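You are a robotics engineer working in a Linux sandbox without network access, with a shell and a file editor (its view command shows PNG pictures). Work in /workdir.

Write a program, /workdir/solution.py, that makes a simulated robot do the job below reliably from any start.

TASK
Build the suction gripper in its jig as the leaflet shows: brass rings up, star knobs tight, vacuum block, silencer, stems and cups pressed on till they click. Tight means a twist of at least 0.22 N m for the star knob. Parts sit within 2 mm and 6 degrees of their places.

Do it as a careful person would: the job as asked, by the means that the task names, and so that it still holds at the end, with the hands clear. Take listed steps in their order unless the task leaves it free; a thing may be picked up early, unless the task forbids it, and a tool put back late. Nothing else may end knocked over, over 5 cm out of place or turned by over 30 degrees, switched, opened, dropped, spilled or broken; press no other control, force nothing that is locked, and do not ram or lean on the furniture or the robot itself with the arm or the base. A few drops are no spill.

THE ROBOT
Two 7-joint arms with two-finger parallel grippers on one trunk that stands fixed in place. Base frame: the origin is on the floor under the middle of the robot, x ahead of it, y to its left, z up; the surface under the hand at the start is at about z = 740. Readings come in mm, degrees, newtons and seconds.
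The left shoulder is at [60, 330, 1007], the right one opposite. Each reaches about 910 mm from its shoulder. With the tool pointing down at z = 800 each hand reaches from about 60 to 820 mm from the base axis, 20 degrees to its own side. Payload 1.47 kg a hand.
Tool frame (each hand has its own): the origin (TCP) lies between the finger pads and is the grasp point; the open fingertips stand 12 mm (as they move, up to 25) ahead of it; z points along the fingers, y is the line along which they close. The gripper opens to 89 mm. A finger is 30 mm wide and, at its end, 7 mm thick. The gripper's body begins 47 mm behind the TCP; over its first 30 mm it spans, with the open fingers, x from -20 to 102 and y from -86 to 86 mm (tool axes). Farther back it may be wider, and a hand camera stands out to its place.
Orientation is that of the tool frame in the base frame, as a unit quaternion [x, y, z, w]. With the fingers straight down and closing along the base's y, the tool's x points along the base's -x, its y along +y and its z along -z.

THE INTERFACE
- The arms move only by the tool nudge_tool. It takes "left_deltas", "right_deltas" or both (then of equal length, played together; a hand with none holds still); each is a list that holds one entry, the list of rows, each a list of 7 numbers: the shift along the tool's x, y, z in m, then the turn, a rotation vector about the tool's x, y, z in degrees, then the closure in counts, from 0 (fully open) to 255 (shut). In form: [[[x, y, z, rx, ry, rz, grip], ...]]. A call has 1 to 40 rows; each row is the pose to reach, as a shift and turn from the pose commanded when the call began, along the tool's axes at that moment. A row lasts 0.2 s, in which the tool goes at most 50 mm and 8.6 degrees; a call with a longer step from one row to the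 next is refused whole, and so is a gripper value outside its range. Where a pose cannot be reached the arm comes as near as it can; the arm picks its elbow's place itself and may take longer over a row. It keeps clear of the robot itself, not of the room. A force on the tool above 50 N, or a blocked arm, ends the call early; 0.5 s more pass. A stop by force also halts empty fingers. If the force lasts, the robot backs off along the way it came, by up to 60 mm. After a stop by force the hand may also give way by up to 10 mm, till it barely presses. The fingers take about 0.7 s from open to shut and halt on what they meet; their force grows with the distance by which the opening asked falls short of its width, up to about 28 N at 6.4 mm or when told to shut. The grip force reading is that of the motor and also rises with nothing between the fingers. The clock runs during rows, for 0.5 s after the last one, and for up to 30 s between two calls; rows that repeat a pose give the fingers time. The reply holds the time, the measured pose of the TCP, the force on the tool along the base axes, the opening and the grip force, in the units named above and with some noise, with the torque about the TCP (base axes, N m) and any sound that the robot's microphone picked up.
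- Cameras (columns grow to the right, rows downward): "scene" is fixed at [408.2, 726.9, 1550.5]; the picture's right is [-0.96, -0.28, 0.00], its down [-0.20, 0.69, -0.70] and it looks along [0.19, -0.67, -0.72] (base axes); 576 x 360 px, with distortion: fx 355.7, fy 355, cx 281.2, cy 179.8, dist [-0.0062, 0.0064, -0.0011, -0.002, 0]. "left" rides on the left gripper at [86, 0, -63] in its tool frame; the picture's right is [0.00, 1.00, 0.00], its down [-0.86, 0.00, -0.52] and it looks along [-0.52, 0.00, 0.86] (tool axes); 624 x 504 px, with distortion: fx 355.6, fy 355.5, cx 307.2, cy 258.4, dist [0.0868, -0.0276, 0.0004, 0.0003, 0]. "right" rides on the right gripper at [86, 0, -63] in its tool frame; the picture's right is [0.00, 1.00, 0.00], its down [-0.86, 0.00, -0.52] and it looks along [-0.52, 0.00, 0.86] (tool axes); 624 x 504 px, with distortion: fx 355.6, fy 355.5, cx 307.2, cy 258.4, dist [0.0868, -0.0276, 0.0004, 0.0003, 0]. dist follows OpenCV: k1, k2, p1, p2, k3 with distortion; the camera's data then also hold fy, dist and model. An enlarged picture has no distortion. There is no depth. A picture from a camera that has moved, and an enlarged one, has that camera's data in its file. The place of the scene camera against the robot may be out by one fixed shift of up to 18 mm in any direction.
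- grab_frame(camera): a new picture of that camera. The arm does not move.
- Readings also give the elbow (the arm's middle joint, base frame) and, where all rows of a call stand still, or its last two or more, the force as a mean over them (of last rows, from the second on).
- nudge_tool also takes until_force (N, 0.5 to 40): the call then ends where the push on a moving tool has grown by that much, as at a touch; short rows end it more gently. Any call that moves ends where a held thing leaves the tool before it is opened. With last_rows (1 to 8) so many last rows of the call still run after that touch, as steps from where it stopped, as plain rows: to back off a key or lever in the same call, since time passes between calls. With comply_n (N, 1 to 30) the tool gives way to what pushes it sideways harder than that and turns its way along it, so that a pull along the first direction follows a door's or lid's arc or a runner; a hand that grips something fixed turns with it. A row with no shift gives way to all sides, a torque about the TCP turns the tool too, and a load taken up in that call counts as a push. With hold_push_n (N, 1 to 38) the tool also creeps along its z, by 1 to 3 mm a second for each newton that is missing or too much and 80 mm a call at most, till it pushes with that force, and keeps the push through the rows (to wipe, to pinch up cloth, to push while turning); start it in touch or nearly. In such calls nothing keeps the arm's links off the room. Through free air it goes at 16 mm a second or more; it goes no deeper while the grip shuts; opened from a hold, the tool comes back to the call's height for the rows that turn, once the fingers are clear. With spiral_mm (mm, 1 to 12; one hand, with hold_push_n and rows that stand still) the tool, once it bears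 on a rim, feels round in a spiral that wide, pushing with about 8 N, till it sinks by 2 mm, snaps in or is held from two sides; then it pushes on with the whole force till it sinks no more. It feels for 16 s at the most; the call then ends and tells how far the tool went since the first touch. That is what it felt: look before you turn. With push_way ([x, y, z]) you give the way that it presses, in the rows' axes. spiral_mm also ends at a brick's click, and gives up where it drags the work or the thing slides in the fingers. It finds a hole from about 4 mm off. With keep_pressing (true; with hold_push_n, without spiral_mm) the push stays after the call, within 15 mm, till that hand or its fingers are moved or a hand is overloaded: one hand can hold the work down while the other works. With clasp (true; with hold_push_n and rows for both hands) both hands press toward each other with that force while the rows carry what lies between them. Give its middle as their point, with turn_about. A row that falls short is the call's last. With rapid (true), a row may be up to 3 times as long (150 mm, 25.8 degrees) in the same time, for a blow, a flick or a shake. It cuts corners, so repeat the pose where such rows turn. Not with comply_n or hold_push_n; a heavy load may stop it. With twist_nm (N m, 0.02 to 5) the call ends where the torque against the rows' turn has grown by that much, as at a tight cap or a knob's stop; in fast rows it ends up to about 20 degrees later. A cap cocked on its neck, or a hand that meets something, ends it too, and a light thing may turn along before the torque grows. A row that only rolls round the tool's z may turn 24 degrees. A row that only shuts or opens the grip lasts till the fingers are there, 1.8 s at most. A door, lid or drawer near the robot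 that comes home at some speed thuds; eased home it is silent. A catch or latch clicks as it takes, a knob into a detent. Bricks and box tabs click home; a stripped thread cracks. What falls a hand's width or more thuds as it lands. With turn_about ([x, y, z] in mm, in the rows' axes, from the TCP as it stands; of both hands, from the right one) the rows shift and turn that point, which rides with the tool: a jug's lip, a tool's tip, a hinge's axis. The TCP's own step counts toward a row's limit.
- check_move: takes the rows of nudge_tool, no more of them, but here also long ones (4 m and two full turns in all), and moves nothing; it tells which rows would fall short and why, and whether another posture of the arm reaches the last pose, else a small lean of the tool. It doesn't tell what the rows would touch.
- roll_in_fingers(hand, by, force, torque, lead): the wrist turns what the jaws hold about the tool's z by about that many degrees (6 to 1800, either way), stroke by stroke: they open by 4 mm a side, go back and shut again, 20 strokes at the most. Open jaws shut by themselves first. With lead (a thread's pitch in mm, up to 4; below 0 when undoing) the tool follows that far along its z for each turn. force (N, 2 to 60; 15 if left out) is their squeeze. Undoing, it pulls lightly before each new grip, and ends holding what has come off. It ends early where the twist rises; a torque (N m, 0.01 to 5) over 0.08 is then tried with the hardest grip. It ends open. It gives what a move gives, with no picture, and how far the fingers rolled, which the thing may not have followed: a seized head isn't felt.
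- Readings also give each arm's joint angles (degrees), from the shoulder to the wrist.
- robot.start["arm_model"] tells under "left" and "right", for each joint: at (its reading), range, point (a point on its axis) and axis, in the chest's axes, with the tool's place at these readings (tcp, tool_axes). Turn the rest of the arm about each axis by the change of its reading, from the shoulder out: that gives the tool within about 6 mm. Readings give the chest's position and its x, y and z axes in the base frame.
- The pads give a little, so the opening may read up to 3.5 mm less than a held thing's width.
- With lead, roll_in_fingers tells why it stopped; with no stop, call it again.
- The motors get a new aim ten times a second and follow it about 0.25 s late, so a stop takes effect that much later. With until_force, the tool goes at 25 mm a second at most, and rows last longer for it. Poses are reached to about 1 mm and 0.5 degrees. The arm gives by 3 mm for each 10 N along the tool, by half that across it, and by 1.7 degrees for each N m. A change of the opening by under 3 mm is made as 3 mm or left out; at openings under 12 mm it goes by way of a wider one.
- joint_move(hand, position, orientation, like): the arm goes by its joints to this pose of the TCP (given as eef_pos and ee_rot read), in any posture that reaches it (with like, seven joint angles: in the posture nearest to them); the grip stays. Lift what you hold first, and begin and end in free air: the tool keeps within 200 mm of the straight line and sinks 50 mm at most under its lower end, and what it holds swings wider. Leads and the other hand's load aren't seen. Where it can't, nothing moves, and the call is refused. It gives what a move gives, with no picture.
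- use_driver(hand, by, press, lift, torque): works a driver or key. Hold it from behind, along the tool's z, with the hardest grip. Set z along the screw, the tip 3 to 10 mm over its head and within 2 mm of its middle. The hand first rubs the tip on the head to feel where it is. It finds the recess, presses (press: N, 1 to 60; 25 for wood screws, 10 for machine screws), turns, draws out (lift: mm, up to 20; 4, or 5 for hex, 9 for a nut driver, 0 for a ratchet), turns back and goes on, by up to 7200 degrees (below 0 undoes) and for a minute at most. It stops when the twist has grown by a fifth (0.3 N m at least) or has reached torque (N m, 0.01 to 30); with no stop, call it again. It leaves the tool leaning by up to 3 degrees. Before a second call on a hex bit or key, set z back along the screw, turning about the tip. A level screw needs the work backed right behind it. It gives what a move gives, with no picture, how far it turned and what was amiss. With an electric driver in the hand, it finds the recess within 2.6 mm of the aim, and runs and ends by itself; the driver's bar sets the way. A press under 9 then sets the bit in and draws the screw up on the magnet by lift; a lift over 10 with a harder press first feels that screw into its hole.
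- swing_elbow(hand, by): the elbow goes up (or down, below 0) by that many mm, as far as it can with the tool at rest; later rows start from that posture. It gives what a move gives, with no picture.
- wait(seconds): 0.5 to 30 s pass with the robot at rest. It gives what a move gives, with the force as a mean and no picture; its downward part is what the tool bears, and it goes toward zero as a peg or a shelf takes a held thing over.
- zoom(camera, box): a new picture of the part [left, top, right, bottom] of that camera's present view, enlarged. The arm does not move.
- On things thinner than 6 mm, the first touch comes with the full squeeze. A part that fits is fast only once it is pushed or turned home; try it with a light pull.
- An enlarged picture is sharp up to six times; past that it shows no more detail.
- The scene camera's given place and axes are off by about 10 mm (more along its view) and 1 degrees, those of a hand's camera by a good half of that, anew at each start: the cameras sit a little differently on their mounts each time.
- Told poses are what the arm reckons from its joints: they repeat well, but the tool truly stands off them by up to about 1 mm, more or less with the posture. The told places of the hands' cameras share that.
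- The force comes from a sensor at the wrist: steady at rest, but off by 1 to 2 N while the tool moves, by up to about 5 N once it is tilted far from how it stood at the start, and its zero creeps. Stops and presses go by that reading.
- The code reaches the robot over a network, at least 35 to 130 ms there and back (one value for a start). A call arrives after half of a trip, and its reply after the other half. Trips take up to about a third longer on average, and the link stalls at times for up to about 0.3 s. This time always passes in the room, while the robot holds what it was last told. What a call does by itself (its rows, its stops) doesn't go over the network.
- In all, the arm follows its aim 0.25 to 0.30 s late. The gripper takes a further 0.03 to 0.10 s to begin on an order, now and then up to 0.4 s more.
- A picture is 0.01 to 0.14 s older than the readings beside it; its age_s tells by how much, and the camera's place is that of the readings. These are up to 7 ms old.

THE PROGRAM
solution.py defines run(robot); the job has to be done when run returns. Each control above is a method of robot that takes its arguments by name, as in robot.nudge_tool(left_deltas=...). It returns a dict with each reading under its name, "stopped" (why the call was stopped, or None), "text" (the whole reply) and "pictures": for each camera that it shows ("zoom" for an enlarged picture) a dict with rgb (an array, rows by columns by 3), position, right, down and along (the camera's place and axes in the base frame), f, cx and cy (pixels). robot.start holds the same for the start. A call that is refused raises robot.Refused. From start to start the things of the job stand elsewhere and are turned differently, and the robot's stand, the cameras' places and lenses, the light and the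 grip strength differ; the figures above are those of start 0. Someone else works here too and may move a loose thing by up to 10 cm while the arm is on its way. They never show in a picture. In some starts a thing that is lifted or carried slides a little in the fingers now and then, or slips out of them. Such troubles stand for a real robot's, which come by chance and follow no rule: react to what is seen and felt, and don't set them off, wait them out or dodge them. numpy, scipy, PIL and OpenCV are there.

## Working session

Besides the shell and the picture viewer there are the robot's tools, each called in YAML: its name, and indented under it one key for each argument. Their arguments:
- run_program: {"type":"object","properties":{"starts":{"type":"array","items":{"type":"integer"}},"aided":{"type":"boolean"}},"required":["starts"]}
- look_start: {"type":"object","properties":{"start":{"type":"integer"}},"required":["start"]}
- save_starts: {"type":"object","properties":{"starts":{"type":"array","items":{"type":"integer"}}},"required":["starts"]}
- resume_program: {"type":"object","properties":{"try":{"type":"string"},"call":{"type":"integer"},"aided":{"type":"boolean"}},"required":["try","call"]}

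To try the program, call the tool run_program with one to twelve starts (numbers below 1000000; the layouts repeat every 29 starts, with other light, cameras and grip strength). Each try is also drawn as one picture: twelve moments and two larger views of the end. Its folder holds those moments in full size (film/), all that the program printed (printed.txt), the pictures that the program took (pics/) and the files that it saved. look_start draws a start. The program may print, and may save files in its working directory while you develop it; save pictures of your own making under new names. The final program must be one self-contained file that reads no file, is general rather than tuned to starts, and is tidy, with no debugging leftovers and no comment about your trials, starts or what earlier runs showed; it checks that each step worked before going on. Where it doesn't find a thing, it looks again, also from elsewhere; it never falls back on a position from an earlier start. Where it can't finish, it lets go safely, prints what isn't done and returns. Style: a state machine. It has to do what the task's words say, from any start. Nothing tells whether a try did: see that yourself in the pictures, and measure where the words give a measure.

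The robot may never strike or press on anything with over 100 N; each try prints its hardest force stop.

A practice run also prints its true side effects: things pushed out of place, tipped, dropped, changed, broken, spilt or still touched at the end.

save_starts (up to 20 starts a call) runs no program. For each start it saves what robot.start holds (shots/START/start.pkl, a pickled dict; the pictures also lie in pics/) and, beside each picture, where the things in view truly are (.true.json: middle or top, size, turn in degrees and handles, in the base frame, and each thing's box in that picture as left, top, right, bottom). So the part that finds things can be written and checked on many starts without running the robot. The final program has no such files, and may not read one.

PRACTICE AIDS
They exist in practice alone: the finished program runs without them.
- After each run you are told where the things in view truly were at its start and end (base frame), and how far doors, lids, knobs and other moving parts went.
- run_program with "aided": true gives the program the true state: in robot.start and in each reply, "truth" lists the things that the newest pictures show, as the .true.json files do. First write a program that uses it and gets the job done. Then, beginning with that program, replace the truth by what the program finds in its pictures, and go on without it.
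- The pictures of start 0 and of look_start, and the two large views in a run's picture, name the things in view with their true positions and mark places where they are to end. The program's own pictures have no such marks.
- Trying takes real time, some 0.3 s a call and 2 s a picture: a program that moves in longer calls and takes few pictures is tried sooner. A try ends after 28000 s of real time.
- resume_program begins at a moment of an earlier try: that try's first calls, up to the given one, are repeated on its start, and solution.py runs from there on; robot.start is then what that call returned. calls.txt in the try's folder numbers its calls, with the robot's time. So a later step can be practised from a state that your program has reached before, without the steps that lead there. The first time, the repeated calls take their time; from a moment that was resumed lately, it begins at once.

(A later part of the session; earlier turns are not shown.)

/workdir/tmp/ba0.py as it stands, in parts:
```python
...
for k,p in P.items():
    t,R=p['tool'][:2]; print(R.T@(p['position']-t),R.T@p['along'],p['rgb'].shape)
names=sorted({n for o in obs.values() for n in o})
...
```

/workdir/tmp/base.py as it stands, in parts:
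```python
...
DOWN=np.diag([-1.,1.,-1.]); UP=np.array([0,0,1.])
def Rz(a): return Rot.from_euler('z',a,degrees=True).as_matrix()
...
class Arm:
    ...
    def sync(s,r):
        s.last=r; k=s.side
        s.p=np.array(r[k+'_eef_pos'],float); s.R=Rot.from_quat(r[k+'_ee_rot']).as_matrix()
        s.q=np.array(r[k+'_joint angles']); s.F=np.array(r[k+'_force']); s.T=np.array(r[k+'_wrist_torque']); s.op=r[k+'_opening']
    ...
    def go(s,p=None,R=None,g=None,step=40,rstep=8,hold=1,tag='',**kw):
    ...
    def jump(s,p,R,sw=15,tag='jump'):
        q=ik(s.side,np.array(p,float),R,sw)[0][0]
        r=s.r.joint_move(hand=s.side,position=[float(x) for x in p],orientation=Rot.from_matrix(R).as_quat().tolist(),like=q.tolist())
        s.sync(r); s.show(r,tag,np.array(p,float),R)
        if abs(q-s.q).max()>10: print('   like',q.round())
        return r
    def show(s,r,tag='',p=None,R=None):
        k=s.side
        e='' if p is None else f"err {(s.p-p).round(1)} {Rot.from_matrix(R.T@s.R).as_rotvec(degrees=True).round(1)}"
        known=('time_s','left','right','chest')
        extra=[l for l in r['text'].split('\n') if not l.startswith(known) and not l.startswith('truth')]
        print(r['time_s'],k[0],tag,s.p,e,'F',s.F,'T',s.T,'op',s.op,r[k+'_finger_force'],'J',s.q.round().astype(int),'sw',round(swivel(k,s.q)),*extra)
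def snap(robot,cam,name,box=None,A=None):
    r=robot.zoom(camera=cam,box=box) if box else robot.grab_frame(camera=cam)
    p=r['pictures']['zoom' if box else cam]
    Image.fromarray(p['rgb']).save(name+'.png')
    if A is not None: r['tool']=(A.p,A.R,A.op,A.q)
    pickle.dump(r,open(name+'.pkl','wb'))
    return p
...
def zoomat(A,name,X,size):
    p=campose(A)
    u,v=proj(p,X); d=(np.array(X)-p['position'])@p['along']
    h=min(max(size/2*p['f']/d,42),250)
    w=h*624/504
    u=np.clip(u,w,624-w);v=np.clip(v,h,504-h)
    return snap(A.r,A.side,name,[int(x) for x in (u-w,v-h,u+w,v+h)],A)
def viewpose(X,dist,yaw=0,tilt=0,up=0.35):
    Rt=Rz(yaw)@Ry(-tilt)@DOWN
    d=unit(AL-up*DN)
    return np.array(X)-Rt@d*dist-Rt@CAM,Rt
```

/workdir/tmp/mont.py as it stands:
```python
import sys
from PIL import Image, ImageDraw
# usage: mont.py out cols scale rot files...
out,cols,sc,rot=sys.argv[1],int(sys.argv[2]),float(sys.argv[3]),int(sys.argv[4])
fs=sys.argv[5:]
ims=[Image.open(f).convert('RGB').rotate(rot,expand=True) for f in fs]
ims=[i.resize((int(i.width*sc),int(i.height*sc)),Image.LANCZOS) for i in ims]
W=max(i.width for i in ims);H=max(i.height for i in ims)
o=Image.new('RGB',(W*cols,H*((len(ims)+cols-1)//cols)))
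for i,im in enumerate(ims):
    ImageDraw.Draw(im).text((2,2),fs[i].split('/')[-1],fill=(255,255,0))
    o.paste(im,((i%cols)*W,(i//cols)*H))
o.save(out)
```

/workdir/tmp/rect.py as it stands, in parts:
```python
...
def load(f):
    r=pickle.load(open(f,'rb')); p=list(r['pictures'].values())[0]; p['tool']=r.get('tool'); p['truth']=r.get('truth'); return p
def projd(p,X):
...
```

View /workdir/tmp/m.png

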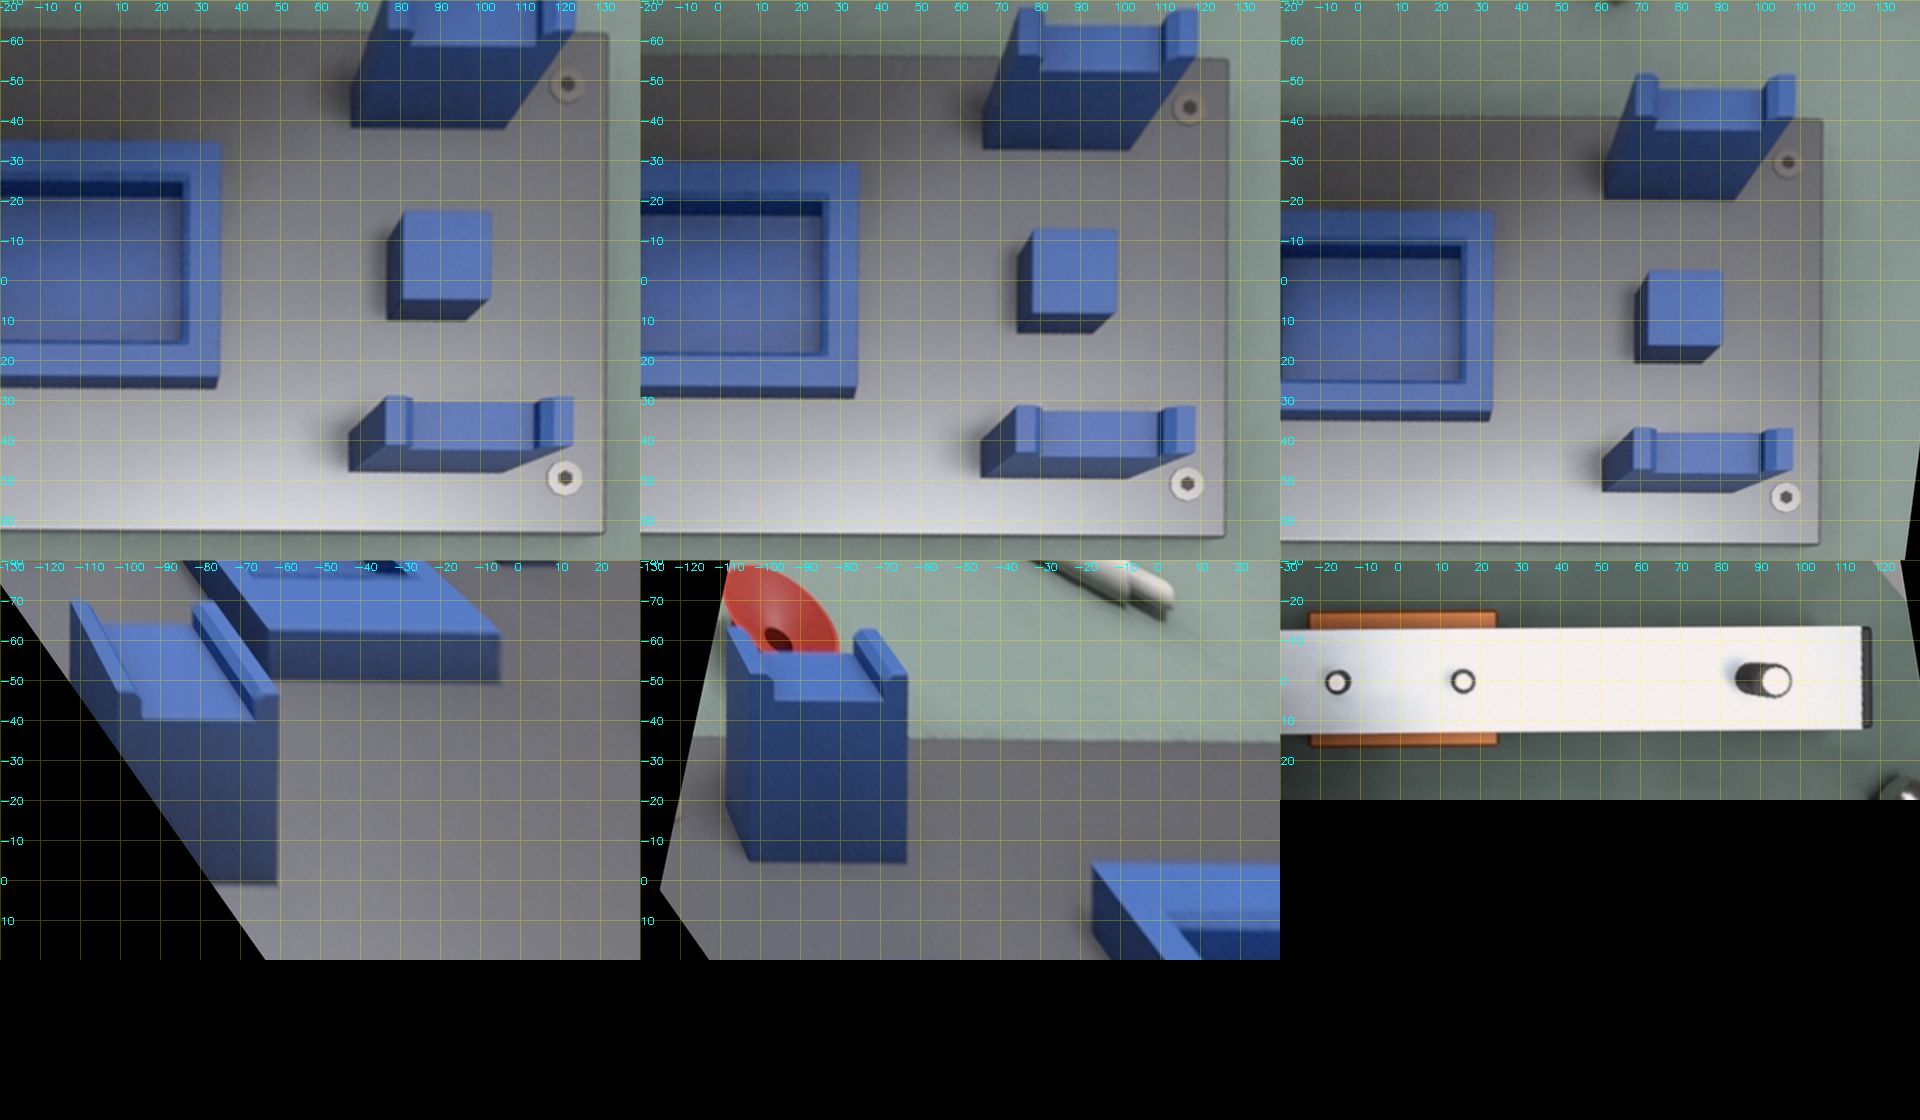

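```bash
cd /workdir; cat > src/a_geom.py <<'EOF'
import itertools
import cv2
import numpy as np
from scipy import ndimage
from scipy.spatial.transform import Rotation

UP = np.array([0.0, 0.0, 1.0])
TABLE = 740.0


# ------------------------------------------------------------------ geometry

def unit(v):
    v = np.asarray(v, float)
    return v / np.maximum(np.linalg.norm(v, axis=-1, keepdims=True), 1e-9)


def dot(a, b):
    return (a * b).sum(-1)


def shift(x=0.0, y=0.0, z=0.0):
    pose = np.eye(4)
    pose[:3, 3] = x, y, z
    return pose


def turn(x=0.0, y=0.0, z=0.0):
    """Pose that turns by a rotation vector in degrees."""
    pose = np.eye(4)
    pose[:3, :3] = cv2.Rodrigues(np.radians(np.array([x, y, z], float)))[0]
    return pose


def small(v):
    """Pose from a shift (mm) and a rotation vector (degrees)."""
    return shift(*v[:3]) @ turn(*v[3:6])


def vector(pose):
    return np.r_[pose[:3, 3], Rotation.from_matrix(pose[:3, :3]).as_rotvec(degrees=True)]


def inv(pose):
    return np.linalg.inv(pose)


def apply(pose, points):
    return np.asarray(points, float) @ pose[:3, :3].T + pose[:3, 3]


def heading(direction):
    return float(np.degrees(np.arctan2(direction[1], direction[0])))


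def angle_between(a, b):
    return float(np.degrees(np.arccos(np.clip(unit(a) @ unit(b), -1, 1))))


def wrap(angle, period=360.0):
    return (angle + period / 2) % period - period / 2


def box(x0, x1, y0, y1, z0, z1):
    return [min(x0, x1), min(y0, y1), z0, max(x0, x1), max(y0, y1), z1]


def outline(x0, x1, y0, y1, z):
    c = [(x0, y0, z), (x1, y0, z), (x1, y1, z), (x0, y1, z)]
    return [(c[i - 1], c[i]) for i in range(4)]


def uprights(x0, x1, y0, y1, z0, z1):
    return [((x, y, z0), (x, y, z1)) for x in (x0, x1) for y in (y0, y1)]


def wireframe(x0, x1, y0, y1, z0, z1):
    return outline(x0, x1, y0, y1, z0) + outline(x0, x1, y0, y1, z1) + uprights(x0, x1, y0, y1, z0, z1)


class Shape:
    """A rigid thing: its solids, and the edges that a camera can see on it.

    boxes: (low corner, high corner); cones: (x, y, z0, r0, z1, r1) about z, which
    also give outlines; lines: (from, to); rings: (x, y, z, r) about z.
    """

    def __init__(self, boxes=(), cones=(), lines=(), rings=(), cores=(), step=2.0):
        self.boxes = np.array(boxes, float).reshape(-1, 6)
        self.cones = np.array(cones, float).reshape(-1, 6)
        self.rounds = np.array(list(cones) + list(cores), float).reshape(-1, 6)
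        self.step = step
        points, tangents = [np.zeros((0, 3))], [np.zeros((0, 3))]
        for a, b in np.array(lines, float).reshape(-1, 2, 3):
            n = max(1, round(np.linalg.norm(b - a) / step))
            points.append(a + (np.arange(n)[:, None] + 0.5) / n * (b - a))
            tangents.append(np.tile(unit(b - a), (n, 1)))
        for x, y, z, r in rings:
            t = np.linspace(0, 2 * np.pi, max(12, round(2 * np.pi * r / step)), endpoint=False)
            points.append(np.c_[x + r * np.cos(t), y + r * np.sin(t), z + 0 * t])
            tangents.append(np.c_[-np.sin(t), np.cos(t), 0 * t])
        self.points, self.tangents = np.vstack(points), np.vstack(tangents)

    def edges(self, eye):
        """Edge points and their directions, with the outlines as seen from the eye."""
        points, tangents = [self.points], [self.tangents]
        for x, y, z0, r0, z1, r1 in self.cones:
            rel = eye - [x, y, z0]
            c = (r0 + (r1 - r0) / (z1 - z0) * rel[2]) / max(np.hypot(rel[0], rel[1]), 1e-6)
            if abs(c) < 1:
                n = max(1, round((z1 - z0) / self.step))
                for t in np.arctan2(rel[1], rel[0]) + np.array([-1, 1]) * np.arccos(c):
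                    a = np.array([x + r0 * np.cos(t), y + r0 * np.sin(t), z0])
                    b = np.array([x + r1 * np.cos(t), y + r1 * np.sin(t), z1])
                    points.append(a + (np.arange(n)[:, None] + 0.5) / n * (b - a))
                    tangents.append(np.tile(unit(b - a), (n, 1)))
        return np.vstack(points), np.vstack(tangents)

    def hides(self, points, eye, grow=-0.2):
        """Which of the points this shape hides from the eye."""
        ray = eye - points
        ray = np.where(np.abs(ray) < 1e-6, 1e-6, ray)
        hidden = np.zeros(len(points), bool)
        for b in self.boxes:
            t0, t1 = (b[:3] - grow - points) / ray, (b[3:] + grow - points) / ray
            hidden |= np.maximum(np.minimum(t0, t1).max(1), 0) < np.minimum(np.maximum(t0, t1).min(1), 1)
        for x, y, z0, r0, z1, r1 in self.rounds:
            t0, t1 = (z0 - grow - points[:, 2]) / ray[:, 2], (z1 + grow - points[:, 2]) / ray[:, 2]
            low, high = np.maximum(np.minimum(t0, t1), 0), np.minimum(np.maximum(t0, t1), 1)
            rel = points[:, :2] - [x, y]
            nearest = np.clip(-dot(rel, ray[:, :2]) / dot(ray[:, :2], ray[:, :2]), low, high)
            for t in (low, nearest, high):
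                radius = r0 + (r1 - r0) * (points[:, 2] + t * ray[:, 2] - z0) / (z1 - z0) + grow
                hidden |= (low < high) & (np.linalg.norm(rel + t[:, None] * ray[:, :2], axis=1) < radius)
        return hidden
EOF
cat > tmp/vis0.py <<'EOF'
import sys; sys.path.insert(0,'/workdir/tmp'); sys.path.insert(0,'/workdir/src')
from a_geom import *
import pickle
from PIL import Image
from scipy.optimize import least_squares
np.set_printoptions(suppress=True,precision=2,linewidth=200)
MOUNT=shift(86,0,-63); MOUNT[:3,:3]=np.array([[0,1,0],[-.8558,0,-.5173],[-.5173,0,.8558]]).T
class V:
    def __init__(s,f,usetool=False):
        r=pickle.load(open(f,'rb')); p=list(r['pictures'].values())[0]; s.p=p; s.truth=r.get('truth')
        s.T=np.eye(4); s.T[:3,:3]=Rotation.from_matrix(np.array([p['right'],p['down'],p['along']]).T).as_matrix(); s.T[:3,3]=p['position']
        if 'tool' in r:
            s.tool=np.eye(4); s.tool[:3,3],s.tool[:3,:3]=r['tool'][:2]; s.op=r['tool'][2]
            if usetool: s.T=s.tool@MOUNT
        s.rgb=p['rgb']; s.img=cv2.GaussianBlur(np.sqrt(s.rgb.astype(np.float32)/255),(0,0),.8)
    def proj(s,C,df=0):
        p=s.p; x=C[...,0]/C[...,2]*(1+df); y=C[...,1]/C[...,2]*(1+df)
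        if 'dist' in p:
            k1,k2,p1,p2,k3=p['dist']; r2=x*x+y*y; k=1+k1*r2+k2*r2*r2
            x,y=x*k+2*p1*x*y+p2*(r2+2*x*x),y*k+p1*(r2+2*y*y)+2*p2*x*y
        return np.stack([p['cx']+p['f']*x,p['cy']+p.get('fy',p['f'])*y],-1)
def match(v,sh,M,sig,df=0):
    eye=inv(M)[:3,3]; P,Tn=sh.edges(eye); C=apply(M,P); uv=v.proj(C,df); h,w=v.img.shape[:2]
    ok=~sh.hides(P,eye)&(uv[:,0]>3)&(uv[:,0]<w-4)&(uv[:,1]>3)&(uv[:,1]<h-4)
    t=unit(v.proj(apply(M,P+Tn*.1),df)-uv); n=np.c_[-t[:,1],t[:,0]]
    s=np.arange(-np.ceil(2.5*sig+2),np.ceil(2.5*sig+2)+.1,.5)
    pr=0
    for a in (-1.5,0,1.5):
        q=(uv[:,None]+n[:,None]*s[None,:,None]+t[:,None]*a).astype(np.float32)
        pr=pr+cv2.remap(v.img,q[...,0],q[...,1],cv2.INTER_LINEAR,borderMode=cv2.BORDER_REPLICATE)/3
    g=np.linalg.norm(pr[:,2:]-pr[:,:-2],axis=2); s=s[1:-1]
    pk=(g[:,1:-1]>g[:,:-2])&(g[:,1:-1]>=g[:,2:])
    sc=np.where(pk,np.minimum(g[:,1:-1],.05)*np.exp(-s[1:-1]**2/2/sig**2),0); i=sc.argmax(1)+1; k=np.arange(len(i))
    a,b,c=g[k,i-1],g[k,i],g[k,i+1]; off=s[i]+.25*(a-c)/np.minimum(a-2*b+c,-1e-6)
    good=ok&(b>.012)&(sc.max(1)>0)
    return dict(ok=ok,good=good,n=n,m=uv+n*off[:,None],uv=uv,off=off,w=np.minimum(b/.04,1))
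def dimfit(views,build,dims,free,posefn,x0,prior,sigs=(6,4,3,2,1.5,1.2)):
    x=np.r_[x0,[dims[k] for k in free]]; n=len(x0)
    def mk(x,step=None): return build(**{**dims,**dict(zip(free,x[n:]))})
    for sig in sigs:
        sh=mk(x); Ms=posefn(x[:n]); ms=[match(v,sh,M,sig) for v,M in zip(views,Ms)]
        def res(y):
            sh=mk(y); out=[]
            for v,M,m in zip(views,posefn(y[:n]),ms):
                P=sh.edges(inv(M)[:3,3])[0]
                if len(P)!=len(m['n']): return None
                out.append((dot(v.proj(apply(M,P))-m['m'],m['n'])*m['w'])[m['good']])
            return np.concatenate(out)
        r=res(x); J=[]
        for i in range(len(x)):
            e=np.eye(len(x))[i]*1e-3; q=res(x+e)
            J.append((q-r)/1e-3 if q is not None else (r-res(x-e))/1e-3)
        J=np.array(J).T; dx=np.zeros(len(x)); pw=1/np.r_[prior,np.full(len(free),1.5)]**2; x00=np.r_[x0,[dims[k] for k in free]]
        for _ in range(8):
            w=1/(1+((r+J@dx)/(sig/3))**2)
            dx=-np.linalg.solve(J.T@(J*w[:,None])+np.diag(pw),J.T@(w*r)+pw*(x-x00))
        x=x+dx
    sh=mk(x); ims=[]
    for v,M in zip(views,posefn(x[:n])):
        m=match(v,sh,M,1.2); im=v.rgb.copy()
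        for (u,w),g,o in zip(m['uv'][m['ok']],m['good'][m['ok']],m['off'][m['ok']]):
            im[int(round(w)):int(round(w))+2,int(round(u)):int(round(u))+2]=(0,255,0) if g and abs(o)<1 else (255,0,255)
        ims.append(im[::-1,::-1]); print('med',np.median(abs(m['off'][m['good']])).round(2),'in',np.mean((m['good']&(abs(m['off'])<1))[m['ok']]).round(2),end=' | ')
    print('\n',x[:n],{k:round(float(v),2) for k,v in zip(free,x[n:])})
    return x,ims
def save(ims,cols,f='/workdir/tmp/m.png',sc=1):
    H=max(i.shape[0] for i in ims);W=max(i.shape[1] for i in ims)
    o=np.zeros((H*((len(ims)+cols-1)//cols),W*cols,3),np.uint8)
    for k,i in enumerate(ims): o[k//cols*H:k//cols*H+i.shape[0],k%cols*W:k%cols*W+i.shape[1]]=i
    if sc!=1: o=cv2.resize(o,None,fx=sc,fy=sc,interpolation=cv2.INTER_AREA)
    Image.fromarray(o).save(f)
EOF
cat > tmp/fitjig.py <<'EOF'
from vis0 import *
def jig(px,py,pz,ox,oy,oz,ix,iy,cy,cw,cz,f0,f1,fw,sz,tz,gw,sx,sy):
    B=[box(-px,px,-py,py,0,pz),box(-ox,ox,-oy,oy,pz,oz)]
    L=outline(-px,px,-py,py,pz)+wireframe(-ox,ox,-oy,oy,pz,oz)+outline(-ix,ix,-iy,iy,oz)
    R=[]
    for y in (-cy,cy):
        B.append(box(-cw,cw,y-cw,y+cw,pz,cz)); L+=wireframe(-cw,cw,y-cw,y+cw,pz,cz)
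        for s in (-1,1):
            B.append(box(s*f0,s*f1,y-fw,y+fw,pz,sz))
            L+=outline(s*f0,s*f1,y-fw,y+fw,pz)+uprights(s*f0,s*f1,y-fw,y+fw,pz,tz)
            L+=[((s*f,y-gw,sz),(s*f,y+gw,sz)) for f in (f0,f1)]
            for k in (-1,1):
                B.append(box(s*f0,s*f1,y+k*gw,y+k*fw,sz,tz))
                L+=[((s*f0,y+k*fw,tz),(s*f1,y+k*fw,tz)),((s*f0,y+k*gw,sz),(s*f1,y+k*gw,sz))]
    return Shape(B,lines=L,step=3.1)
dims=dict(px=62,py=132,pz=8,ox=27,oy=34,oz=24,ix=20,iy=26.5,cy=86,cw=10,cz=28,f0=38,f1=48,fw=20,sz=48,tz=55,gw=13.5,sx=50,sy=121)
if __name__=='__main__':
  for ut in (False,True):
    views=[V('runs/007_start1/'+n+'.pkl',ut) for n in ('jigL10','jigL90','jigL170','jigL250','jigL320','jigLs300','jigLs250')]
    def pf(x): return [inv(v.T@small(x[:6]))@shift(*x[6:9])@turn(z=x[9]) for v in views]
    x,ims=dimfit(views,jig,dims,list(dims)[:-2],pf,np.array([-6.9,1.7,-1.7,0,0,.3,470,49.6,740,0]),[5,5,5,1,1,1,9,9,.01,2],sigs=(6,5,4,3,3,2,2,1.5,1.2))
  save(ims[:6],3)
EOF
cd /workdir; time python3 tmp/fitjig.py
```

```text
med 0.38 in 0.88 | med 0.41 in 0.93 | med 0.29 in 0.94 | med 0.32 in 0.91 | med 0.31 in 0.94 | med 0.31 in 0.84 | med 0.29 in 0.87 | 
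 [ -7.82   0.43   3.17   0.06   0.15  -0.04 470.06  49.4  740.     0.1 ] {'px': 60.9, 'py': 128.81, 'pz': 11.07, 'ox': 26.94, 'oy': 33.92, 'oz': 26.47, 'ix': 19.86, 'iy': 25.25, 'cy': 85.04, 'cw': 9.85, 'cz': 30.47, 'f0': 37.13, 'f1': 46.95, 'fw': 18.77, 'sz': 50.06, 'tz': 56.55, 'gw': 13.47}
med 0.32 in 0.87 | med 0.74 in 0.67 | med 0.34 in 0.89 | med 0.64 in 0.74 | med 0.39 in 0.93 | med 0.44 in 0.75 | med 0.36 in 0.84 | 
 [ -8.14   1.24   1.75   0.18   0.23  -0.03 469.88  50.02 740.     0.09] {'px': 61.3, 'py': 129.33, 'pz': 10.21, 'ox': 27.07, 'oy': 33.95, 'oz': 25.59, 'ix': 19.96, 'iy': 25.31, 'cy': 85.31, 'cw': 9.93, 'cz': 29.69, 'f0': 37.18, 'f1': 47.18, 'fw': 18.85, 'sz': 49.23, 'tz': 56.06, 'gw': 13.75}
real	0m6.107s
user	0m7.670s
sys	0m0.180s
```

```bash
cd /workdir; python3 -c "
import sys; sys.path.insert(0,'tmp')
from vis0 import *
import glob,os
for f in sorted(glob.glob('runs/007_start1/*.pkl'),key=os.path.getmtime):
    v=V(f); t=v.T@inv(MOUNT)
    print(f[16:-4].ljust(14),v.tool[:3,3],t[:3,3]-v.tool[:3,3],Rotation.from_matrix(t[:3,:3]@v.tool[:3,:3].T).as_rotvec(degrees=True),v.p['age_s'])
for s in range(0,29,2):
    d=pickle.load(open(f'shots/{s}/start.pkl','rb'))
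    for c in ('left','right'):
        p=d['pictures'][c]; T=np.eye(4); T[:3,:3]=np.array([p['right'],p['down'],p['along']]).T; T[:3,3]=p['position']
        m=d['arm_model'][c]; ch=np.array(d['chest axes']).T
        tcp=np.array(d['chest position'])+ch@m['tcp']
        print(s,c,(T@inv(MOUNT))[:3,3]-d[c+'_eef_pos'],(T@inv(MOUNT))[:3,3]-tcp,end=' ')
    print()
"
```

```text
jigL10         [471.5  50.  950. ] [-0.16 -0.95  1.53] [0.06 0.   0.05] 0.041
jigL90         [472.5  49.1 950.1] [ 0.06 -1.    1.7 ] [-0.11  0.06  0.21] 0.034
jigL170        [472.   49.7 950.2] [ 0.26 -1.    1.46] [ 0.09 -0.04  0.06] 0.014
jigL250        [472.3  50.8 950.2] [ 0.17 -0.85  1.3 ] [0.14 0.09 0.05] 0.023
jigL320        [472.2  49.9 949.8] [ 0.   -0.89  1.35] [ 0.16 -0.05 -0.03] 0.027
jigLs300       [404.5 167.1 982.6] [ 0.04 -0.77  1.31] [0.23 0.03 0.1 ] 0.028
jigLs250       [523.9 194.2 970.2] [ 0.43 -0.87  0.89] [ 0.19  0.02 -0.03] 0.025
beam310_-10    [401.   84.1 992.8] [-0.17 -1.15  1.34] [ 0.09  0.04 -0.02] 0.024
beam220_-10    [311.1  91.8 993.2] [ 0.34 -0.71  1.2 ] [0.17 0.01 0.01] 0.036
beam220_45     [471.2 227.  949.6] [ 0.12 -0.9   0.9 ] [ 0.15  0.01 -0.06] 0.024
beam130_-10    [318.5 180.9 992.7] [ 0.51 -1.29  1.71] [ 0.12  0.04 -0.08] 0.024
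grip0_0        [ 449.9   93.  1146.3] [ 0.34 -1.1   1.01] [ 0.13 -0.05  0.05] 0.034
gripfull0_0    [ 449.9   93.  1146.3] [ 0.34 -1.1   1.01] [ 0.13 -0.05  0.05] 0.028
grip0_255      [ 449.9   93.  1146.3] [ 0.34 -1.1   1.01] [ 0.13 -0.05  0.05] 0.018
gripfull0_255  [ 449.9   93.  1146.3] [ 0.24 -1.1   1.01] [ 0.13 -0.05  0.05] 0.016
grip-90_0      [ 449.9   93.  1146.3] [ 0.34 -1.1   1.01] [ 0.13 -0.05  0.05] 0.04
gripfull-90_0  [ 449.9   93.  1146.3] [ 0.34 -1.1   1.01] [ 0.13 -0.05  0.05] 0.045
grip-90_128    [ 449.9   93.  1146.3] [ 0.33 -1.1   1.01] [ 0.13 -0.05  0.05] 0.028
grip-90_200    [ 449.9   93.  1146.3] [ 0.24 -1.1   1.01] [ 0.13 -0.05  0.05] 0.02
grip-90_255    [ 449.9   93.  1146.3] [ 0.24 -1.    1.01] [ 0.13 -0.05  0.05] 0.037
gripfull-90_255 [ 449.9   93.  1146.3] [ 0.24 -1.    1.01] [ 0.13 -0.05  0.05] 0.041
own0           [ 450.6 -120.2  950.6] [-0.09  0.01 -0.34] [ 0.1  -0.05 -0.03] 0.034
own60          [ 450.6 -120.2  950.6] [-0.1   0.01 -0.34] [ 0.1  -0.05 -0.03] 0.025
own128         [ 450.6 -120.2  950.6] [-0.09  0.01 -0.34] [ 0.1  -0.05 -0.03] 0.015
own170         [ 450.6 -120.2  950.6] [-0.09  0.01 -0.34] [ 0.1  -0.05 -0.03] 0.032
own200         [ 450.6 -120.2  950.6] [-0.1   0.01 -0.25] [ 0.1  -0.05 -0.03] 0.027
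own230         [ 450.6 -120.2  950.6] [-0.09  0.01 -0.34] [ 0.1  -0.05 -0.03] 0.037
own255         [ 450.6 -120.2  950.6] [-0.09  0.01 -0.34] [ 0.1  -0.05 -0.03] 0.042
0 left [ 0.43 -0.8   1.12] [ 0.27 -0.55  1.12] 0 right [ 0.16 -0.32  0.1 ] [ 0.07 -0.48 -0.1 ] 
2 left [-0.65 -0.91  1.13] [-0.84 -0.76  1.23] 2 right [-0.67 -0.13  0.04] [-0.78  0.01 -0.16] 
4 left [0.92 0.49 1.43] [1.13 0.03 1.43] 4 right [ 0.43 -0.39 -0.06] [ 0.67 -0.46  0.04] 
6 left [-0.73  0.55  1.36] [-0.78  0.6   1.26] 6 right [-0.23  0.51 -0.25] [-0.3   0.74 -0.05] 
8 left [0.4  1.24 0.4 ] [0.37 1.26 0.6 ] 8 right [-0.17  0.69 -0.22] [ 0.08  0.75 -0.02] 
10 left [-0.44  0.66  1.  ] [-0.57  0.48  0.9 ] 10 right [-0.12  0.44 -0.09] [-0.3   0.37 -0.19] 
12 left [-0.97  0.27  1.74] [-0.97  0.42  1.64] 12 right [-0.61  0.89  0.09] [-0.44  0.73 -0.01] 
14 left [ 0.66 -0.26  1.18] [ 0.76 -0.36  1.08] 14 right [-0.11 -0.4  -0.01] [ 0.29 -0.2  -0.11] 
16 left [-0.23 -1.08  1.33] [-0.29 -1.33  1.43] 16 right [-0.59 -0.7  -0.19] [-0.72 -0.77  0.01] 
18 left [-0.82 -0.69  1.07] [-0.88 -0.64  0.97] 18 right [-0.69 -0.1  -0.33] [-0.76 -0.37 -0.23] 
20 left [-0.22  1.09  1.27] [-0.24  1.12  1.27] 20 right [ 0.04  0.76 -0.14] [-0.04  0.69 -0.24] 
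22 left [0.81 0.09 1.28] [ 0.93 -0.08  1.38] 22 right [ 0.07 -0.24 -0.18] [ 0.13 -0.32 -0.08] 
24 left [0.27 0.74 1.43] [0.21 0.73 1.33] 24 right [ 0.66  0.3  -0.26] [ 0.44  0.36 -0.36] 
26 left [-0.12 -0.88  1.36] [ 0.15 -0.76  1.36] 26 right [-0.09 -0.59 -0.19] [-0.09 -0.55 -0.09] 
28 left [0.5  0.62 1.19] [0.2  0.92 0.99] 28 right [ 0.26  0.41 -0.16] [ 0.16  0.51 -0.26] 
```

```bash
cd /workdir; cat >> tmp/base.py <<'EOF'
LOG=open('log.txt','w') if __name__!='base' else None
_print=print
def print(*a): _print(*a,file=LOG,flush=True)
def G(w): return float(np.clip((88.9-w)/88.9*255,0,255))
def tipz(w): return float(np.interp(w,[0,19,44,68,89],[24.5,25,23.5,19,12]))
def raw(A,rows,tag='',**kw):
    """rows: base-frame shifts from the commanded pose"""
    rr=[[*(A.R.T@np.array(d[:3],float)/1000).tolist(),0,0,float(d[3]) if len(d)>3 else 0,A.grip] for d in rows]
    r=A.r.nudge_tool(**{A.side+'_deltas':[rr]},**kw); A.sync(r); A.show(r,tag); return r
def down(A,d,step=2,**kw):
    n=int(np.ceil(d/step)); return raw(A,[(0,0,-d*(i+1)/n) for i in range(n)],'down',**kw)
def grip(A,w,n=2):
    A.grip=G(w); return raw(A,[(0,0,0)]*n,'grip')
def tr(robot,A,name):
    r=robot.grab_frame(camera=A.side)
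    for t in r['truth'] if isinstance(r['truth'],list) else r['truth']['things']:
        if name in t['name']: print('   truth',t['name'],t['centre'],t['yaw'],t['tilt'],t['foot_top_z'])
EOF
cat > tmp/e1.py <<'EOF'
def run(robot):
    L=Arm(robot,'left'); R=Arm(robot,'right')
    J=np.array([470,50,0.])
    R.jump([300,-450,1050],Rz(-90)@DOWN)
    L.jump([360,133,860],Rz(40)@DOWN)
    for d in (0.1,0.1,0.2,0.2,0.3,0.3,0.5,0.5,1,1,2,2): raw(L,[(d,0,0)],f'small{d}')
    for d in (3,3,3): raw(L,[(0,0,-d)],f'z{d}')
    L.go([360,133,860],g=G(45))
    L.go([360,133,740+17+25],step=20); grip(L,0,4)
    L.go([360,133,880],step=20)
    snap(robot,'left','hold_beam',A=L)
    L.go(J+[0,0,880],Rz(90)@DOWN)
    L.go(J+[0,0,740+17+25+32],step=20)
    snap(robot,'left','over_jig',A=L)
    down(L,30,until_force=8)
    tr(robot,L,'beam')
    grip(L,40); L.rel([0,0,100]); tr(robot,L,'beam')
    for k,(X,yaw,y) in enumerate((([453,296],176,85),([578,354],98,-85))):
        L.go([*X,880],Rz(yaw)@DOWN,g=G(45))
        L.go([*X,740+2+25],step=20); grip(L,0,4)
        L.go([*X,880],step=20)
        snap(robot,'left',f'hold_arm{k}',A=L)
        L.go(J+[0,y,880],Rz(180)@DOWN)
        L.go(J+[0,y,740+2+25+78],step=20)
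        snap(robot,'left',f'over_stud{k}',A=L)
        down(L,40,until_force=8)
        tr(robot,L,'arm')
        grip(L,40); L.rel([0,0,100]); tr(robot,L,'arm')
    X=[315,274]
    L.go([*X,880],Rz(104)@DOWN,g=G(55))
    L.go([*X,740+8+24],step=20); grip(L,0,4)
    L.go([*X,880],step=20)
    snap(robot,'left',f'hold_knob',A=L)
    L.go(J+[0,85,880],Rz(180)@DOWN)
    L.go(J+[0,85,740+8+24+80],step=20)
    snap(robot,'left',f'knob_over',A=L)
    down(L,20,until_force=5)
    tr(robot,L,'knob')
    for i in range(3):
        r=robot.roll_in_fingers(hand='left',by=720,force=30,torque=0.3,lead=1.5); L.sync(r); L.show(r,'roll')
        tr(robot,L,'knob')
EOF
cat tmp/base.py tmp/e1.py > solution.py
```

```text
(no output)
```

run_program:
  starts: [1]
  aided: true

```text
start 1: the program ran to its end; ended at 242 s after 72 calls; force stops 0; side effects: none; picture: runs/008_start1/film.png
truly, at the start (base frame, mm): main beam middle [360.0, 133.0, 769.0], turned -140.0 degrees; cross arm middle [453.0, 296.0, 746.0], turned -94.0 degrees; cross arm middle [578.0, 354.0, 746.0], turned 8.0 degrees; cup stem middle [579.0, -356.0, 749.0], turned -91.0 degrees; suction cup middle [551.0, 118.0, 751.0], turned 114.0 degrees; cup stem middle [278.0, 2.0, 749.0], turned -171.0 degrees; suction cup middle [600.0, -113.0, 751.0], turned 63.0 degrees; star knob middle [537.0, 489.0, 751.0], turned 61.0 degrees; cup stem middle [660.0, -146.0, 749.0], turned -177.0 degrees; suction cup middle [421.0, -183.0, 751.0], turned 35.0 degrees; cup stem middle [437.0, -277.0, 749.0], turned 173.0 degrees; suction cup middle [285.0, -223.0, 751.0], turned 90.0 degrees; star knob middle [315.0, 274.0, 751.0], turned 104.0 degrees; vacuum block middle [360.0, -155.0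, 752.0], turned -85.0 degrees; silencer middle [584.0, -12.0, 748.0], turned -139.0 degrees; gripper leaflet middle [748.0, 146.0, 873.0], turned -92.0 degrees
truly, at the end (base frame, mm): main beam middle [470.0, 50.0, 783.0], turned -90.0 degrees; cross arm middle [470.0, 135.0, 796.0], turned -90.0 degrees; cross arm middle [550.0, 236.0, 746.0], turned 37.0 degrees; cup stem middle [579.0, -356.0, 749.0], turned -91.0 degrees; suction cup middle [551.0, 118.0, 751.0], turned 114.0 degrees; cup stem middle [278.0, 2.0, 749.0], turned -171.0 degrees; star knob middle [537.0, 489.0, 751.0], turned 61.0 degrees; cup stem middle [660.0, -146.0, 749.0], turned -177.0 degrees; suction cup middle [421.0, -183.0, 751.0], turned 35.0 degrees; suction cup middle [285.0, -223.0, 751.0], turned 90.0 degrees; star knob middle [469.0, 135.0, 813.0], turned -176.0 degrees; vacuum block middle [360.0, -155.0, 752.0], turned -85.0 degrees; silencer middle [584.0, -12.0, 748.0], turned -139.0 degrees; gripper leaflet middle [748.0, 146.0, 873.0], turned -92.0 degrees
```

```bash
cd /workdir/runs; cd $(ls | tail -1); sed -e 's/ J \[.*sw [-0-9]*//' -e 's/ err \[[^]]*\] \[[^]]*\]//' -e 's/ T \[[^]]*\]//' log.txt | cut -c1-400
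```

```text
2.5 r jump [ 299.7 -450.  1050. ] F [ 0.   0.4 -0.1] op 88.9 0.0
4.5 l jump [359.8 132.4 859.6] F [-0.1 -0.1  0. ] op 88.9 0.1
5.4 l small0.1 [359.9 132.5 859.9]  F [ 0.  -0.1  0.1] op 88.9 0.0
6.3 l small0.1 [359.9 132.5 859.9]  F [-0.2  0.   0. ] op 88.9 0.1
7.2 l small0.2 [360.6 133.1 859.6]  F [-0.3  0.8  0.2] op 88.9 0.1
8.1 l small0.2 [360.9 133.1 859.7]  F [-0.1  0.3 -0.1] op 88.9 0.1
8.9 l small0.3 [360.9 133.1 859.7]  F [-0.1  0.3 -0.1] op 88.9 0.1
9.8 l small0.3 [360.9 133.1 859.7]  F [-0.3  0.4  0. ] op 88.9 0.1
10.7 l small0.5 [361.9 133.4 859.9]  F [-0.2  0.4 -0.1] op 88.9 0.0
11.6 l small0.5 [361.8 133.3 859.9]  F [-0.1  0.3 -0.2] op 88.9 0.0
12.5 l small1 [363.3 133.  859.5]  F [0.  0.2 0.2] op 88.9 0.1
13.3 l small1 [364.4 133.1 859.8]  F [-0.2  0.   0.2] op 88.9 0.0
14.2 l small2 [366.5 132.9 859.7]  F [-0.3 -0.2 -0.2] op 88.9 0.0
15.1 l small2 [368.  133.5 860. ]  F [0.2 0.1 0.1] op 88.9 0.1
16.0 l z3 [368.3 133.8 856.6]  F [0.2 0.4 0. ] op 88.9 0.1
16.9 l z3 [368.5 133.5 854.4]  F [0.2 0.1 0.2] op 88.9 0.0
17.7 l z3 [368.6 133.2 851.6]  F [0.  0.  0.6] op 88.9 0.1
19.4 l  [359.6 132.9 859.5] F [ 0.4 -0.1 -0.2] op 45.4 0.2
21.1 l  [360.1 133.1 782.2] F [0.  0.  0.2] op 45.4 0.0
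22.8 l grip [360.  133.2 782. ]  F [-1.6  1.3  4. ] op 24.8 27.4
24.6 l  [360.3 132.8 880. ] F [ 0.  0. -3.] op 24.8 27.7
27.2 l  [469.5  49.6 879.7] F [-0.3  0.2 -2.7] op 24.8 28.0
28.9 l  [469.6  50.  813.6] F [-0.2  0.  -2.8] op 24.8 27.7
31.3 l down [470.3  50.3 806.6]  F [-0.1  0.  -2.6] op 24.8 27.7 stopped in row 7 (left hand): the force on the tool changed by as much as was asked; the commanded pose now lies on the row's line, as far along as the tool got
   truth main beam [470.0, 50.0, 793.0] -90.0 0 [764.0, 823.0]
32.8 l grip [470.3  50.3 806.7]  F [0.2 0.2 0.2] op 39.6 0.1
34.2 l  [470.2  50.3 907.1] F [-0.3 -0.1 -0.4] op 39.6 0.1
   truth main beam [470.0, 50.0, 783.0] -90.0 0 [754.0, 812.0]
37.4 l  [451.5 296.3 880.1] F [ 0.3 -0.3  0.3] op 44.3 0.0
39.5 l  [453.1 295.8 767. ] F [0.3 0.1 0.1] op 44.3 0.1
41.4 l grip [453.  295.8 767.1]  F [-0.7 -0.2  2.6] op 24.8 28.1
43.5 l  [453.5 295.5 880.4] F [-0.1 -0.1 -1.1] op 24.8 27.8
45.7 l  [470.  134.6 879.8] F [ 0.   0.2 -1.5] op 24.8 27.4
47.0 l  [469.9 136.  844.5] F [ 0.2  0.1 -1.3] op 24.8 28.0
51.4 l down [470.  135.4 816.8]  F [-0.2  0.5  0.4] op 24.8 28.2 stopped in row 17 (left hand): the force on the tool changed by as much as was asked; the commanded pose now lies on the row's line, as far along as the tool got
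   truth cross arm [470.0, 136.0, 796.0] -90.0 0 [790.0, 802.0]
   truth cross arm [578.0, 354.0, 746.0] 8.0 0 [740.0, 752.0]
52.9 l grip [470.  135.4 816.8]  F [-0.1  0.4  0.3] op 40.3 0.0
54.3 l  [469.8 135.9 916.8] F [-0.2 -0.3  0. ] op 40.3 0.0
   truth cross arm [470.0, 136.0, 796.0] -90.0 0 [790.0, 802.0]
   truth cross arm [578.0, 354.0, 746.0] 8.0 0 [740.0, 752.0]
57.5 l  [578.  354.1 879.5] F [0.  0.5 0.5] op 45.4 0.0
59.6 l  [577.4 353.2 767.2] F [-0.4  0.   0.2] op 45.4 0.1
61.5 l grip [577.3 353.3 767.4]  F [-0.6  0.   0.4] op 24.8 27.5
63.6 l  [577.6 354.3 879.5] F [ 0.3 -0.1 -1.5] op 24.8 28.4
65.6 l  [527.4 167.6 879.9] F [-0.2  0.3  0.2] op 0.0 19.8 heard: thud stopped in row 6 (left hand): the held thing left the tool; the commanded pose is now the measured one
68.7 l  [470.2 -35.1 844.7] F [-0.3  0.2 -0.1] op 0.0 20.6
71.3 l down [470.9 -35.4 836.2]  F [-0.2 -0.1  0.6] op 0.0 20.1 stopped in row 8 (left hand): the force on the tool changed by as much as was asked; the commanded pose now lies on the row's line, as far along as the tool got
   truth cross arm [469.0, 135.0, 796.0] -90.0 0 [790.0, 802.0]
   truth cross arm [550.0, 236.0, 746.0] 37.0 0 [740.0, 752.0]
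72.9 l grip [470.6 -34.6 836.1]  F [ 0.1 -0.3  0.6] op 40.0 0.1
74.4 l  [469.8 -35.3 935.6] F [-0.5  0.1 -0.2] op 40.0 0.0
   truth cross arm [469.0, 135.0, 796.0] -90.0 0 [790.0, 802.0]
   truth cross arm [550.0, 236.0, 746.0] 37.0 0 [740.0, 752.0]
77.2 l  [314.  273.6 879.7] F [ 0.  -0.3 -0.1] op 54.7 0.0
79.3 l  [315.4 273.7 772.5] F [0.2 0.  0.4] op 54.7 0.2
81.2 l grip [315.3 273.6 772.6]  F [ 0.1 -0.1  0.4] op 38.2 28.2
83.3 l  [315.  274.1 879.8] F [ 0.1 -0.3  0. ] op 38.2 27.6
86.5 l  [470.  135.3 880.5] F [-0.2 -0.1 -0.3] op 38.2 28.2
87.8 l  [469.6 134.9 851.6] F [-0.2 -0.1  0.3] op 38.2 28.3
90.3 l down [470.1 134.8 841.7]  F [1.2 0.1 0.6] op 38.2 27.8 stopped in row 8 (left hand): the force on the tool changed by as much as was asked; the commanded pose now lies on the row's line, as far along as the tool got
   truth star knob [537.0, 489.0, 751.0] 61.0 0 [740.0, 762.0]
   truth star knob [470.0, 135.0, 820.0] 179.0 0 [809.0, 831.0]
143.6 l roll [469.8 135.1 839.4]  F [-0.5 -0.2 -0.3] op 56.9 0.1 fingers rolled: 720.0 strokes: 6
   truth star knob [537.0, 489.0, 751.0] 61.0 0 [740.0, 762.0]
   truth star knob [470.0, 135.0, 818.0] 179.0 0 [807.0, 829.0]
188.4 l roll [470.5 135.2 837.5]  F [0.1 0.1 0.1] op 56.9 0.0 fingers rolled: 720.0 strokes: 5
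   truth star knob [537.0, 489.0, 751.0] 61.0 0 [740.0, 762.0]
   truth star knob [470.0, 135.0, 815.0] -180.0 0 [804.0, 826.0]
242.0 l roll [469.1 135.3 836. ]  F [ 0.3 -0.1  0.6] op 56.9 0.0 fingers rolled: 720.0 strokes: 5
   truth star knob [537.0, 489.0, 751.0] 61.0 0 [740.0, 762.0]
   truth star knob [469.0, 135.0, 813.0] -176.0 0 [802.0, 824.0]
```

```bash
cd /workdir/runs/008_start1; tail -4 calls.txt; python3 ../../tmp/mont.py ../../tmp/m.png 3 0.8 180 hold_beam.png over_jig.png hold_arm0.png over_stud0.png hold_knob.png knob_over.png
```

```text
69 188.4 s roll_in_fingers
70 188.5 s grab_frame
71 242.0 s roll_in_fingers
72 242.1 s grab_frame
```

View /workdir/tmp/m.png

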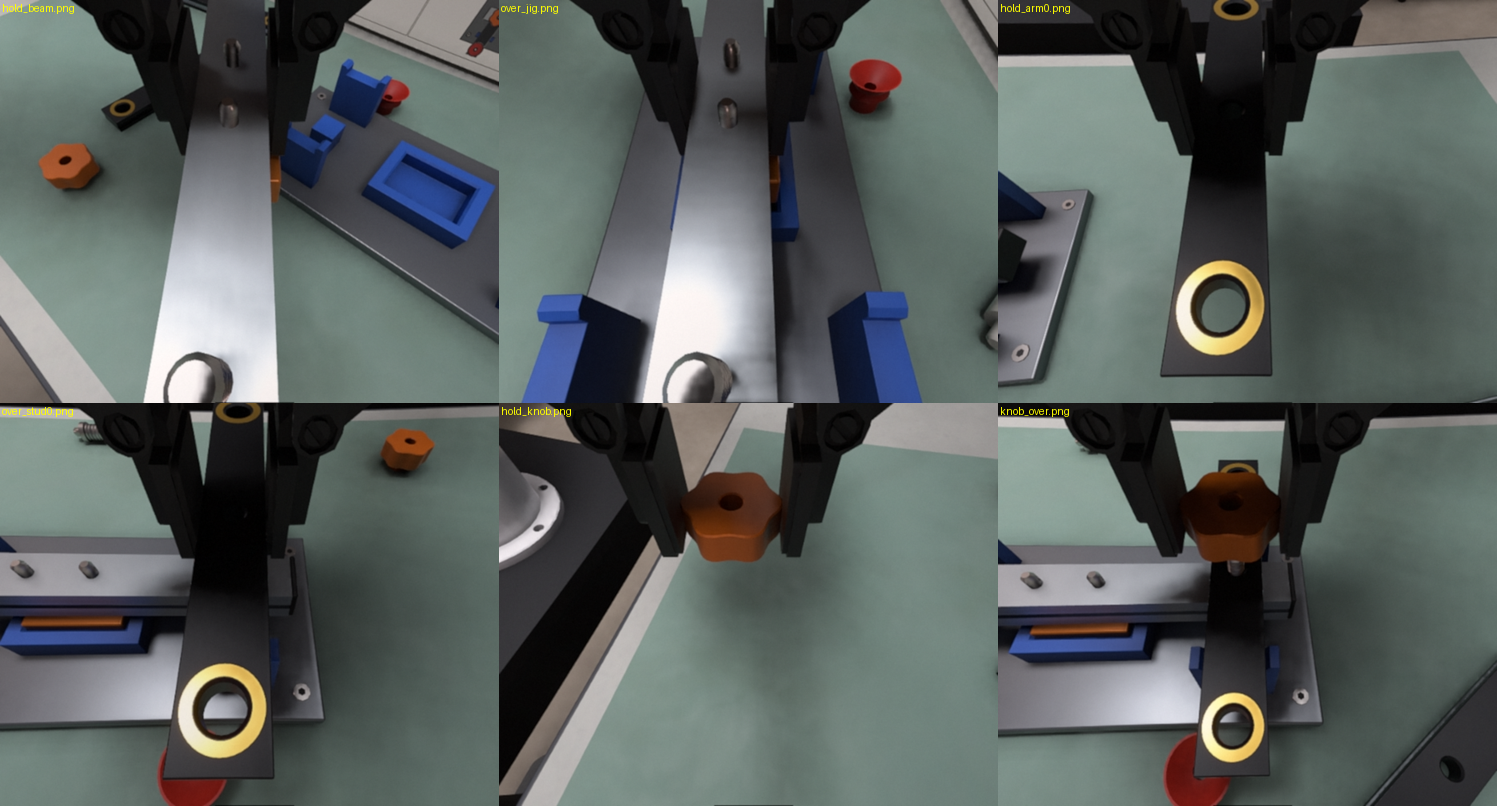

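```bash
cd /workdir; cat > tmp/e1.py <<'EOF'
def run(robot):
    L=Arm(robot,'left') if 'left_eef_pos' in robot.start else None
    if L is None:
        robot.start.update(robot.wait(seconds=0.5))
    L=Arm(robot,'left'); R=Arm(robot,'right')
    J=np.array([470,50,0.])
    r=robot.roll_in_fingers(hand='left',by=720,force=30,torque=0.3,lead=1.25); L.sync(r); L.show(r,'roll')
    tr(robot,L,'knob')
    L.grip=G(L.op); L.rel([0,0,100])
    X=[550,236]
    L.jump([*X,900],Rz(127)@DOWN); L.go([*X,900],g=G(45))
    zoomat(L,'arm_a',[*X,750],170)
    L.jump([*X,900],Rz(217)@DOWN); zoomat(L,'arm_b',[*X,750],170)
    L.jump([*X,900],Rz(307)@DOWN); zoomat(L,'arm_c',[*X,750],170)
    L.jump([*X,880],Rz(127)@DOWN)
    L.go([*X,740+2+25],step=20); grip(L,0,4)
    L.go([*X,880],step=20)
    L.go(J+[0,-85,880],Rz(180)@DOWN)
    L.go(J+[0,-85,740+2+25+78],step=20)
    down(L,40,until_force=12)
    grip(L,40); L.rel([0,0,100]); tr(robot,L,'arm')
    X=[537,489,755]
    for i,(yaw,tilt) in enumerate(((60,-10),(150,10),(30,50))):
        p,Rt=viewpose(X,180 if tilt<40 else 230,yaw,tilt); L.jump(p,Rt); zoomat(L,f'knob_{i}',X,55)
    L.jump([300,450,1050],Rz(90)@DOWN)
    for yaw in (-20,-110,-200,-290):
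        R.jump(J+[0,0,950],Rz(yaw)@DOWN); zoomat(R,f'jigR{-yaw}',J+[0,0,760],260)
        if yaw==-290: snap(robot,'right','jigRfull',A=R)
    for nm,X,sz,views in [('stem',[437,-277,749],60,((-95,-10),(-185,0),(-275,20))),('cup',[421,-183,751],50,((-90,-10),(-270,10),(-290,55))),('block',[360,-155,752],75,((-90,-10),(-200,10),(-290,50))),('sil',[584,-12,748],50,((-50,-10),(-140,0),(-230,10))),('stemb',[579,-356,749],60,((-90,-10),(-180,0)))]:
        for i,(yaw,tilt) in enumerate(views):
            p,Rt=viewpose(X,200 if tilt<40 else 230,yaw,tilt); R.jump(p,Rt); zoomat(R,f'{nm}_{i}',X,sz)
    R.jump([450,-200,950],Rz(-90)@DOWN)
    robot.wait(seconds=0.5)
EOF
cat tmp/base.py tmp/e1.py > solution.py
```

```text
(no output)
```

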